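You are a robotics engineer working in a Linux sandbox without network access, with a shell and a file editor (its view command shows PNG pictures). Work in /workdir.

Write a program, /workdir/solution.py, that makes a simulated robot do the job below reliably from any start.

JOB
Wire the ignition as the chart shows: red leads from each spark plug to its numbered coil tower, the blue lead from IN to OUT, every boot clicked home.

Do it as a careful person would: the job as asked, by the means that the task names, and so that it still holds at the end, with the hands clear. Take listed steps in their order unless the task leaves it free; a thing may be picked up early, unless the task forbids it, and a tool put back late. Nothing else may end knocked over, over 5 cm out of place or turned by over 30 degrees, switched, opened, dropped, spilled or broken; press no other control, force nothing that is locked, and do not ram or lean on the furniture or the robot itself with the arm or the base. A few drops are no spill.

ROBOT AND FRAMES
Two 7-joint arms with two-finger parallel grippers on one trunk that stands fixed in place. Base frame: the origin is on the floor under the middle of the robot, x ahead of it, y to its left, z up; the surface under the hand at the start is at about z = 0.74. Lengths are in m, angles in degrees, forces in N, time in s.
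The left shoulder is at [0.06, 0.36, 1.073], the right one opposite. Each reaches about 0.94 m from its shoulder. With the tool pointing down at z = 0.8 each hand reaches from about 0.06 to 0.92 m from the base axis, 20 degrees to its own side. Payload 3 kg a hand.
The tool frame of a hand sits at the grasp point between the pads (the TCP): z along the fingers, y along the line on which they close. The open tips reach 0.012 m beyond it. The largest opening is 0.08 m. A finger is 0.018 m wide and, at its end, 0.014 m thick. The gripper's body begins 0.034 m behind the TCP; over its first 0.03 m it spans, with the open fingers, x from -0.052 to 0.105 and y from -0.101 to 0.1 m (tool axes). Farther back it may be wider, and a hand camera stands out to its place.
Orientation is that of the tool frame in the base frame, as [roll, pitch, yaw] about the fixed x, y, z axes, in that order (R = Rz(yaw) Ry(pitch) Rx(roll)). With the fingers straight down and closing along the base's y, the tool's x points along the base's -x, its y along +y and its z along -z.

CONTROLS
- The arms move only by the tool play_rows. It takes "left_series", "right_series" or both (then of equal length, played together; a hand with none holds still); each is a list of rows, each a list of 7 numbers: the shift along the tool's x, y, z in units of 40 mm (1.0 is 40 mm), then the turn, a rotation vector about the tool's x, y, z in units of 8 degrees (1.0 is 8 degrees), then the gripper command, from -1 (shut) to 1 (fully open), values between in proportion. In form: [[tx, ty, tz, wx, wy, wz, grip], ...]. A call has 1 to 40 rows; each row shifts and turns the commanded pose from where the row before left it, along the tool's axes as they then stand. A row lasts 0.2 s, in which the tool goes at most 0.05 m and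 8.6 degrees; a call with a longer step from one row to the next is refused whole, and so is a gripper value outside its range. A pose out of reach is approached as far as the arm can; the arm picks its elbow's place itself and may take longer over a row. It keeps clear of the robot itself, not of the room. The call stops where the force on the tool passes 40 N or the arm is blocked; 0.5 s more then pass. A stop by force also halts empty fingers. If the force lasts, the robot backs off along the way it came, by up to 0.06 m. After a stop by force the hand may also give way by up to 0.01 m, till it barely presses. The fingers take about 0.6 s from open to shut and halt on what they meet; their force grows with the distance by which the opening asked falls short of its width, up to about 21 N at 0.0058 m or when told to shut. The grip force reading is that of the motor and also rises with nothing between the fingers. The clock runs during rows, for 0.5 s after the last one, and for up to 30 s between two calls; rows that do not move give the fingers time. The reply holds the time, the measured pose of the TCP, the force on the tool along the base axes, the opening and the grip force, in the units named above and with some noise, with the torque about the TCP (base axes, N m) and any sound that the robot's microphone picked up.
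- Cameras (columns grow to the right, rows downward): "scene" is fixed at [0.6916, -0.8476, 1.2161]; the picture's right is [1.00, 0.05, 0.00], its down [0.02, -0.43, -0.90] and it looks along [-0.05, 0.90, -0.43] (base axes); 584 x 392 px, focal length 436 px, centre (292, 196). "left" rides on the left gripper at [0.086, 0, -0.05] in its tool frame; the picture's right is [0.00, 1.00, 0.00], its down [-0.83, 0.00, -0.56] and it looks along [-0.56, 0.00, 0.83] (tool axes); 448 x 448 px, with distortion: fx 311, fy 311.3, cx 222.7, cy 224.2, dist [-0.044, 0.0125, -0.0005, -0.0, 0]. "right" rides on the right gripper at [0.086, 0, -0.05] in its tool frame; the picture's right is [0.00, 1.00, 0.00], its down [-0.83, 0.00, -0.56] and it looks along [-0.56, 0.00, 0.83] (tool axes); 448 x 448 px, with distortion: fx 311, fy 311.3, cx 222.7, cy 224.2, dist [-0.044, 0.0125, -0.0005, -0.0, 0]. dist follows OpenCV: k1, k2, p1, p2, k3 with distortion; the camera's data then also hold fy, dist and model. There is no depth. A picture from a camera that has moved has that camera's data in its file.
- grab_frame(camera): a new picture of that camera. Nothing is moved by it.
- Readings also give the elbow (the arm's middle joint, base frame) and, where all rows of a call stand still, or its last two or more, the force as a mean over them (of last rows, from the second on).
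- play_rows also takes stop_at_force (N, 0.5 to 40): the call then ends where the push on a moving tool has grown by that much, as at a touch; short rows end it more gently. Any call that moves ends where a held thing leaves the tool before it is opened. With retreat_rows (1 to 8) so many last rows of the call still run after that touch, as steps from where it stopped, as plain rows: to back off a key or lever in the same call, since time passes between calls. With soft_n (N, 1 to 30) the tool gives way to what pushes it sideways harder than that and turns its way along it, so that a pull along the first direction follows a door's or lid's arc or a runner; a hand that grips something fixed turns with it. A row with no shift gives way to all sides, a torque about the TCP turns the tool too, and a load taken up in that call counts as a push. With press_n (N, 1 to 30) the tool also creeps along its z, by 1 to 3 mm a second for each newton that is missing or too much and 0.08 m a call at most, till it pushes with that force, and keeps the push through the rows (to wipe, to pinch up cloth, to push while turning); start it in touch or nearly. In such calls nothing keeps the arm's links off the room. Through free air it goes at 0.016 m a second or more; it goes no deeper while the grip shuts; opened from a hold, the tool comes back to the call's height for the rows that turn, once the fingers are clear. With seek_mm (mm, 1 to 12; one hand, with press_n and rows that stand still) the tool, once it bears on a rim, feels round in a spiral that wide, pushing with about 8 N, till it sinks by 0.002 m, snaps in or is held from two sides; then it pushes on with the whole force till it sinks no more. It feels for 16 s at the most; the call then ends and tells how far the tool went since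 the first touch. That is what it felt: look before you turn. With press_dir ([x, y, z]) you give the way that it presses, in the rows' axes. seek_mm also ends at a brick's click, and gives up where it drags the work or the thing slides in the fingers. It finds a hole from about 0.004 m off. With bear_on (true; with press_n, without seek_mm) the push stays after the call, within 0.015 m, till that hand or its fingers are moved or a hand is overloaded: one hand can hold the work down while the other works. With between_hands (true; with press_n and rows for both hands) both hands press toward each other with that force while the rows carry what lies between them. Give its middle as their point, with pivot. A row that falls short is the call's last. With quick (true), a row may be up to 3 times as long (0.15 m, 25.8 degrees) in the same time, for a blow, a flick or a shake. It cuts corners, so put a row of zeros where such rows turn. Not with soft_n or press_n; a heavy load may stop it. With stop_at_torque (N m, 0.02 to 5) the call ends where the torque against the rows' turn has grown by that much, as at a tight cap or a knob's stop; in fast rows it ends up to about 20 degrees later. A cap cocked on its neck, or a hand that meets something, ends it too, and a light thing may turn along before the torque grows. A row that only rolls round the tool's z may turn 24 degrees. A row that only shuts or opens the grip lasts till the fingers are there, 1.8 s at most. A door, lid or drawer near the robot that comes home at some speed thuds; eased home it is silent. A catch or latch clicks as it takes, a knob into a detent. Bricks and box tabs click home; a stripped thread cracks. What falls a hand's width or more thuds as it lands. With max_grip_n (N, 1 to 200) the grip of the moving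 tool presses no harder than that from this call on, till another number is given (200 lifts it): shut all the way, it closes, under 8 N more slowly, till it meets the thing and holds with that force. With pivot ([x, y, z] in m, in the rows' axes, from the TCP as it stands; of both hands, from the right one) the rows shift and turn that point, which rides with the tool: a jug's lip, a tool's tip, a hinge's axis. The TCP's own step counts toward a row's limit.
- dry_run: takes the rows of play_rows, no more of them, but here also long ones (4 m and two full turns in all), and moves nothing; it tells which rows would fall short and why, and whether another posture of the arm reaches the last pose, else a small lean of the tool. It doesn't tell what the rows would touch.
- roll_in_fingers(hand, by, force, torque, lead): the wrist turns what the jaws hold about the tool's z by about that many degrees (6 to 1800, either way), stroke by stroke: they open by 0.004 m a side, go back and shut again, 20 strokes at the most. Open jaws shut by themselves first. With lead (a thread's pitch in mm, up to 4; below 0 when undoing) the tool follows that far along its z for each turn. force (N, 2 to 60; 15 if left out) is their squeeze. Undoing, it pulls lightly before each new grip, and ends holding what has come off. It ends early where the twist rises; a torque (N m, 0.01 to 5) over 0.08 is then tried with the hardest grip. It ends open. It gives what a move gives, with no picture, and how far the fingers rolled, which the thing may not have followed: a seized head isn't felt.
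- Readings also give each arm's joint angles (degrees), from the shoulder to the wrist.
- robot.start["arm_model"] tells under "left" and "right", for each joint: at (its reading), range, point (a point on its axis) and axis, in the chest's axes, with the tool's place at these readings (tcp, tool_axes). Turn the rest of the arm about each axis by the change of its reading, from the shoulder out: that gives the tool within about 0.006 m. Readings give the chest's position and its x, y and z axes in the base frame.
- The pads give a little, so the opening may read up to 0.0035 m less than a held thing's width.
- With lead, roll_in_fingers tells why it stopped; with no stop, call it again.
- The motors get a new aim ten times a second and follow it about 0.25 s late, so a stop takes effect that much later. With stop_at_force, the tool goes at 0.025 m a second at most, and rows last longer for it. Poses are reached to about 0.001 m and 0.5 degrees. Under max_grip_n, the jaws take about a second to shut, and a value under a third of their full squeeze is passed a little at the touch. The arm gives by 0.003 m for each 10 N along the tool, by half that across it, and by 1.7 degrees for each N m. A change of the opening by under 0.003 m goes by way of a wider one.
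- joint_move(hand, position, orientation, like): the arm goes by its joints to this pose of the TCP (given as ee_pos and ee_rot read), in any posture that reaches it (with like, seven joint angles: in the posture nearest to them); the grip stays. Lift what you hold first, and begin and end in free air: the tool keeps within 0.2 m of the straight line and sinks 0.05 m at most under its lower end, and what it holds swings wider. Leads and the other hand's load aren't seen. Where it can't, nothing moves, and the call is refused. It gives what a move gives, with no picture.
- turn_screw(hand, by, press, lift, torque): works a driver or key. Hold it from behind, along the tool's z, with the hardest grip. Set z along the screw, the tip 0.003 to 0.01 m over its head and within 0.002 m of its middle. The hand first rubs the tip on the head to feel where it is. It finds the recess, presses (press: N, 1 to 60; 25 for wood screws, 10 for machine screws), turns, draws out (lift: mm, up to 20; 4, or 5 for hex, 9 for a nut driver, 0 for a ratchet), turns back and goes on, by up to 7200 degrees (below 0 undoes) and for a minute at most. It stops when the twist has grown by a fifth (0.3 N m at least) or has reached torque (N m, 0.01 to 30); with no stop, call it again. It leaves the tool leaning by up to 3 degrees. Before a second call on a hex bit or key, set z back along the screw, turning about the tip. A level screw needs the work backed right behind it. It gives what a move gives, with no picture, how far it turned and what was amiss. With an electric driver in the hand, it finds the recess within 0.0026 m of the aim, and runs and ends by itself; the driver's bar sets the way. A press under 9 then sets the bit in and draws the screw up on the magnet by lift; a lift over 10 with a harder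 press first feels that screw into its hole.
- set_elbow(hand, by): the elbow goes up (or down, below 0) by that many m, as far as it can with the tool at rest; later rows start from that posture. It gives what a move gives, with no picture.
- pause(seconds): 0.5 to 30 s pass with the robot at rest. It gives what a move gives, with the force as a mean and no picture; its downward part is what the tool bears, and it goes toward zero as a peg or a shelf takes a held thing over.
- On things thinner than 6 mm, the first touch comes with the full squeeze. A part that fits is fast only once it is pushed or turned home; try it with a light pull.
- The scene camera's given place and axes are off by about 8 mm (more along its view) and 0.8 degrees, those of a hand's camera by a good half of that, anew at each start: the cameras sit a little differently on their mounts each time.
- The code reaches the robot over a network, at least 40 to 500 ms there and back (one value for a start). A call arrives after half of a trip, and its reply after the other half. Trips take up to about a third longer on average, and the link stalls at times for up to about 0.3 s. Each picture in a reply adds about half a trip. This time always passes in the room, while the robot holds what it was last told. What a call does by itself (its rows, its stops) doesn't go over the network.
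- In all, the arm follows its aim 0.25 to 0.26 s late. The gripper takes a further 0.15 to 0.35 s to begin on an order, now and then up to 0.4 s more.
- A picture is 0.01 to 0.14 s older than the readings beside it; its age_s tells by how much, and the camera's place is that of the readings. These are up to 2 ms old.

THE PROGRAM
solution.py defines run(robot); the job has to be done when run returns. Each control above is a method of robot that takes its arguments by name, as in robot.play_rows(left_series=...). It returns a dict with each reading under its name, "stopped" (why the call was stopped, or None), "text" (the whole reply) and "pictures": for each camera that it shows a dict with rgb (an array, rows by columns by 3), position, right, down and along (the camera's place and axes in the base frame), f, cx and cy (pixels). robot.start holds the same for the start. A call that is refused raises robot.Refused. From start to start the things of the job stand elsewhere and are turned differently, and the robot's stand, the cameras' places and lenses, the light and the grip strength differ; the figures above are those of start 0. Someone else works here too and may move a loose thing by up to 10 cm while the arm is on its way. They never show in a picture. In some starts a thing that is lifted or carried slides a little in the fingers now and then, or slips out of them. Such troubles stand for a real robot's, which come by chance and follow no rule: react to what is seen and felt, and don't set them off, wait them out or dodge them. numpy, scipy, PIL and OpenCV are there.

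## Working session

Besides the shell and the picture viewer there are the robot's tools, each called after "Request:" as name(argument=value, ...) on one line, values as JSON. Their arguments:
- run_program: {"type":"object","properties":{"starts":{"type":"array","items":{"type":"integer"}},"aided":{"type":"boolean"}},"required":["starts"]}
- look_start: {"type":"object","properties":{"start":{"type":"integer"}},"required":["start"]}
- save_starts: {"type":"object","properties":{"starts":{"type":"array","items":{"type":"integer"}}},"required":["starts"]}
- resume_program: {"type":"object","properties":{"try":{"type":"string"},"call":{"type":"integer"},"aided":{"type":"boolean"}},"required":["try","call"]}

Start 0 reads:
t: 0.0
left_ee_pos: [0.5797, 0.2122, 1.0274]
left_ee_rot: [180.0, 0.0, 180.0]
left_ft_force: [-0.4, -0.2, -0.6]
left_moment: [0.01, 0.02, -0.01]
left_finger_gap: 0.08
left_grasp_force: 0.0
left_joint angles: [11.1, 1.4, 4.8, 123.5, -0.1, 55.1, 16.0]
left_elbow: [0.146, 0.3381, 1.3875]
right_ee_pos: [0.6305, -0.2713, 1.114]
right_ee_rot: [-180.0, 0.0, -180.0]
right_ft_force: [1.7, 0.3, 0.4]
right_moment: [0.02, 0.0, -0.01]
right_finger_gap: 0.08
right_grasp_force: 0.0
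right_joint angles: [5.4, 3.5, 3.5, 107.7, -0.2, 68.8, 9.0]
right_elbow: [0.1607, -0.3437, 1.3802]
chest position: [0.0, 0.0002, 1.0729]
chest axes: [[1.0, 0.0, 0.0], [0.0, 1.0, 0.0], [0.0, 0.0, 1.0]]
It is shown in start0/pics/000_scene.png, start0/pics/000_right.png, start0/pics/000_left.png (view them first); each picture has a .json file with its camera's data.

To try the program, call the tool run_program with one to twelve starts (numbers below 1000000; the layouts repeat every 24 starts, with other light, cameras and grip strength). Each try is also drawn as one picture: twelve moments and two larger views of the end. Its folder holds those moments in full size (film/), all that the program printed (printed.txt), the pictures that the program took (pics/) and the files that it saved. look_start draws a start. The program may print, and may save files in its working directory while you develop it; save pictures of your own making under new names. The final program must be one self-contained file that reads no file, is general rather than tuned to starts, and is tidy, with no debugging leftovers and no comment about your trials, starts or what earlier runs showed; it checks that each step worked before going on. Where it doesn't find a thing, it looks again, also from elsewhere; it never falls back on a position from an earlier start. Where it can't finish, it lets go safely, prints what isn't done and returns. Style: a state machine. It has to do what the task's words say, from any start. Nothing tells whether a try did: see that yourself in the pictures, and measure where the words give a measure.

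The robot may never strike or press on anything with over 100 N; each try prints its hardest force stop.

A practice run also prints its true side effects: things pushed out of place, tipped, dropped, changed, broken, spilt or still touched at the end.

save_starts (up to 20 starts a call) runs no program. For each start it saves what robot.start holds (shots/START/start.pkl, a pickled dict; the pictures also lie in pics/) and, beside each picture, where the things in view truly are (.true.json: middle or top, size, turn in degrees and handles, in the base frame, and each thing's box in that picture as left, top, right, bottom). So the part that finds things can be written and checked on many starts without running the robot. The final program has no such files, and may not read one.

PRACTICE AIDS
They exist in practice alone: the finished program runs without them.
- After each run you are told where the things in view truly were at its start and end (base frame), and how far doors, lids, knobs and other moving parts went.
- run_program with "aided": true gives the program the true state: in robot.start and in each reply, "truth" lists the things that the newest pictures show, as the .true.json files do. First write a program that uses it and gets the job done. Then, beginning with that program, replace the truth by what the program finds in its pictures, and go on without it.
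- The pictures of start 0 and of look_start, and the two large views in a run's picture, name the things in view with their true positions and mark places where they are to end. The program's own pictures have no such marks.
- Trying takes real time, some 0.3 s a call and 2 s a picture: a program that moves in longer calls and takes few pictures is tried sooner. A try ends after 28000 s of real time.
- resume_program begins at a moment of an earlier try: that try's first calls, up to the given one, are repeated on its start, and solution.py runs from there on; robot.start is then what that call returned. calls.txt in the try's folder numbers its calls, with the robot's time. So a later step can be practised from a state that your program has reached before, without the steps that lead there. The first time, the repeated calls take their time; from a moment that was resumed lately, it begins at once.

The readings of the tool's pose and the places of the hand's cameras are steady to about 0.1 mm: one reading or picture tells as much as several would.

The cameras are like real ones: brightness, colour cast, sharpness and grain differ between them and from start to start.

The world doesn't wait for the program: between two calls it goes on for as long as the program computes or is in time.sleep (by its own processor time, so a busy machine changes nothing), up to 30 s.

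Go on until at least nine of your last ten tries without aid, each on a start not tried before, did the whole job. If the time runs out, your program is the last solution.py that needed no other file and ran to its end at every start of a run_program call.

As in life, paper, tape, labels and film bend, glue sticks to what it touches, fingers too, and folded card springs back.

```bash
cd /workdir; ls -laR . | head -50; cat start0/pics/*.json; nproc; python3 -V
```

```text
.:
total 16
drwxr-xr-x  4 agent agent 4096 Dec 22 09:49 .
drwxr-xr-x 22 root  root  4096 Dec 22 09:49 ..
drwxr-xr-x  2 agent agent 4096 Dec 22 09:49 pics
drwxr-xr-x  3 agent agent 4096 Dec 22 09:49 start0

./pics:
total 8
drwxr-xr-x 2 agent agent 4096 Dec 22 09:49 .
drwxr-xr-x 4 agent agent 4096 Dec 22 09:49 ..

./start0:
total 12
drwxr-xr-x 3 agent agent 4096 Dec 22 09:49 .
drwxr-xr-x 4 agent agent 4096 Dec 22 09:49 ..
drwxr-xr-x 2 agent agent 4096 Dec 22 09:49 pics

./start0/pics:
total 888
drwxr-xr-x 2 agent agent   4096 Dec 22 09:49 .
drwxr-xr-x 3 agent agent   4096 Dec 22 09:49 ..
-rw-r--r-- 1 agent agent    269 Jan  1  1970 000_left.json
-rw-r--r-- 1 agent agent 262739 Jan  1  1970 000_left.png
-rw-r--r-- 1 agent agent    271 Jan  1  1970 000_right.json
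-rw-r--r-- 1 agent agent 254745 Jan  1  1970 000_right.png
-rw-r--r-- 1 agent agent    198 Jan  1  1970 000_scene.json
-rw-r--r-- 1 agent agent 361235 Jan  1  1970 000_scene.png
{"position": [0.4938, 0.2119, 1.0783], "right": [0.0003, 1.0, -0.001], "down": [0.8263, 0.0004, 0.5631], "along": [0.5631, -0.001, -0.8263], "f": 311.0, "cx": 222.7, "cy": 224.2, "fy": 311.3, "dist": [-0.044, 0.0125, -0.0005, -0.0, 0], "model": "radial", "age_s": 0.05}{"position": [0.5432, -0.2719, 1.1644], "right": [-0.0002, 1.0, -0.0014], "down": [0.8265, 0.001, 0.563], "along": [0.563, -0.0011, -0.8265], "f": 311.0, "cx": 222.7, "cy": 224.2, "fy": 311.3, "dist": [-0.044, 0.0125, -0.0005, -0.0, 0], "model": "radial", "age_s": 0.026}{"position": [0.6916, -0.8476, 1.2161], "right": [0.9985, 0.0547, 0.0], "down": [0.0236, -0.4319, -0.9016], "along": [-0.0493, 0.9003, -0.4325], "f": 435.7, "cx": 292.0, "cy": 196.0, "age_s": 0.038}2
Python 3.13.15
```

View /workdir/start0/pics/000_scene.png

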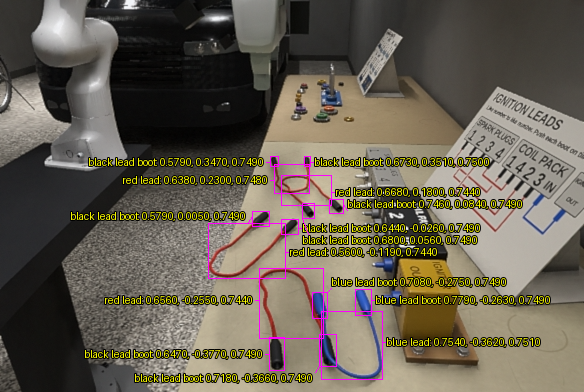

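View /workdir/start0/pics/000_right.png

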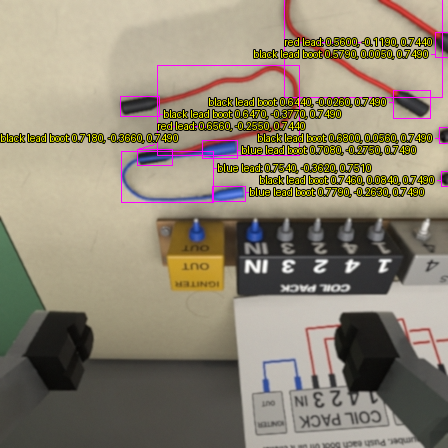

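View /workdir/start0/pics/000_left.png

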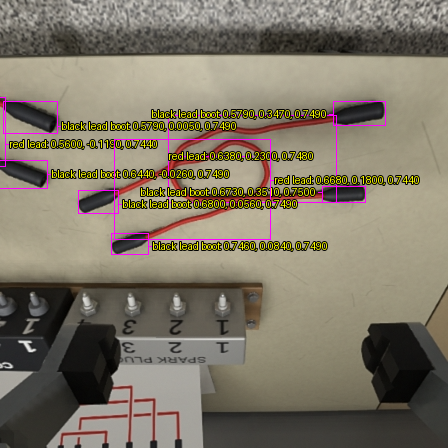

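Request:
save_starts(starts=[0,1,2,3,4,5,6,7,8,9,10,11])

```text
shots/0: start.pkl, pics/000_scene.true.json, pics/000_right.true.json, pics/000_left.true.json
shots/1: start.pkl, pics/000_scene.true.json, pics/000_right.true.json, pics/000_left.true.json
shots/2: start.pkl, pics/000_scene.true.json, pics/000_right.true.json, pics/000_left.true.json
shots/3: start.pkl, pics/000_scene.true.json, pics/000_right.true.json, pics/000_left.true.json
shots/4: start.pkl, pics/000_scene.true.json, pics/000_right.true.json, pics/000_left.true.json
shots/5: start.pkl, pics/000_scene.true.json, pics/000_right.true.json, pics/000_left.true.json
shots/6: start.pkl, pics/000_scene.true.json, pics/000_right.true.json, pics/000_left.true.json
shots/7: start.pkl, pics/000_scene.true.json, pics/000_right.true.json, pics/000_left.true.json
shots/8: start.pkl, pics/000_scene.true.json, pics/000_right.true.json, pics/000_left.true.json
shots/9: start.pkl, pics/000_scene.true.json, pics/000_right.true.json, pics/000_left.true.json
shots/10: start.pkl, pics/000_scene.true.json, pics/000_right.true.json, pics/000_left.true.json
shots/11: start.pkl, pics/000_scene.true.json, pics/000_right.true.json, pics/000_left.true.json
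```

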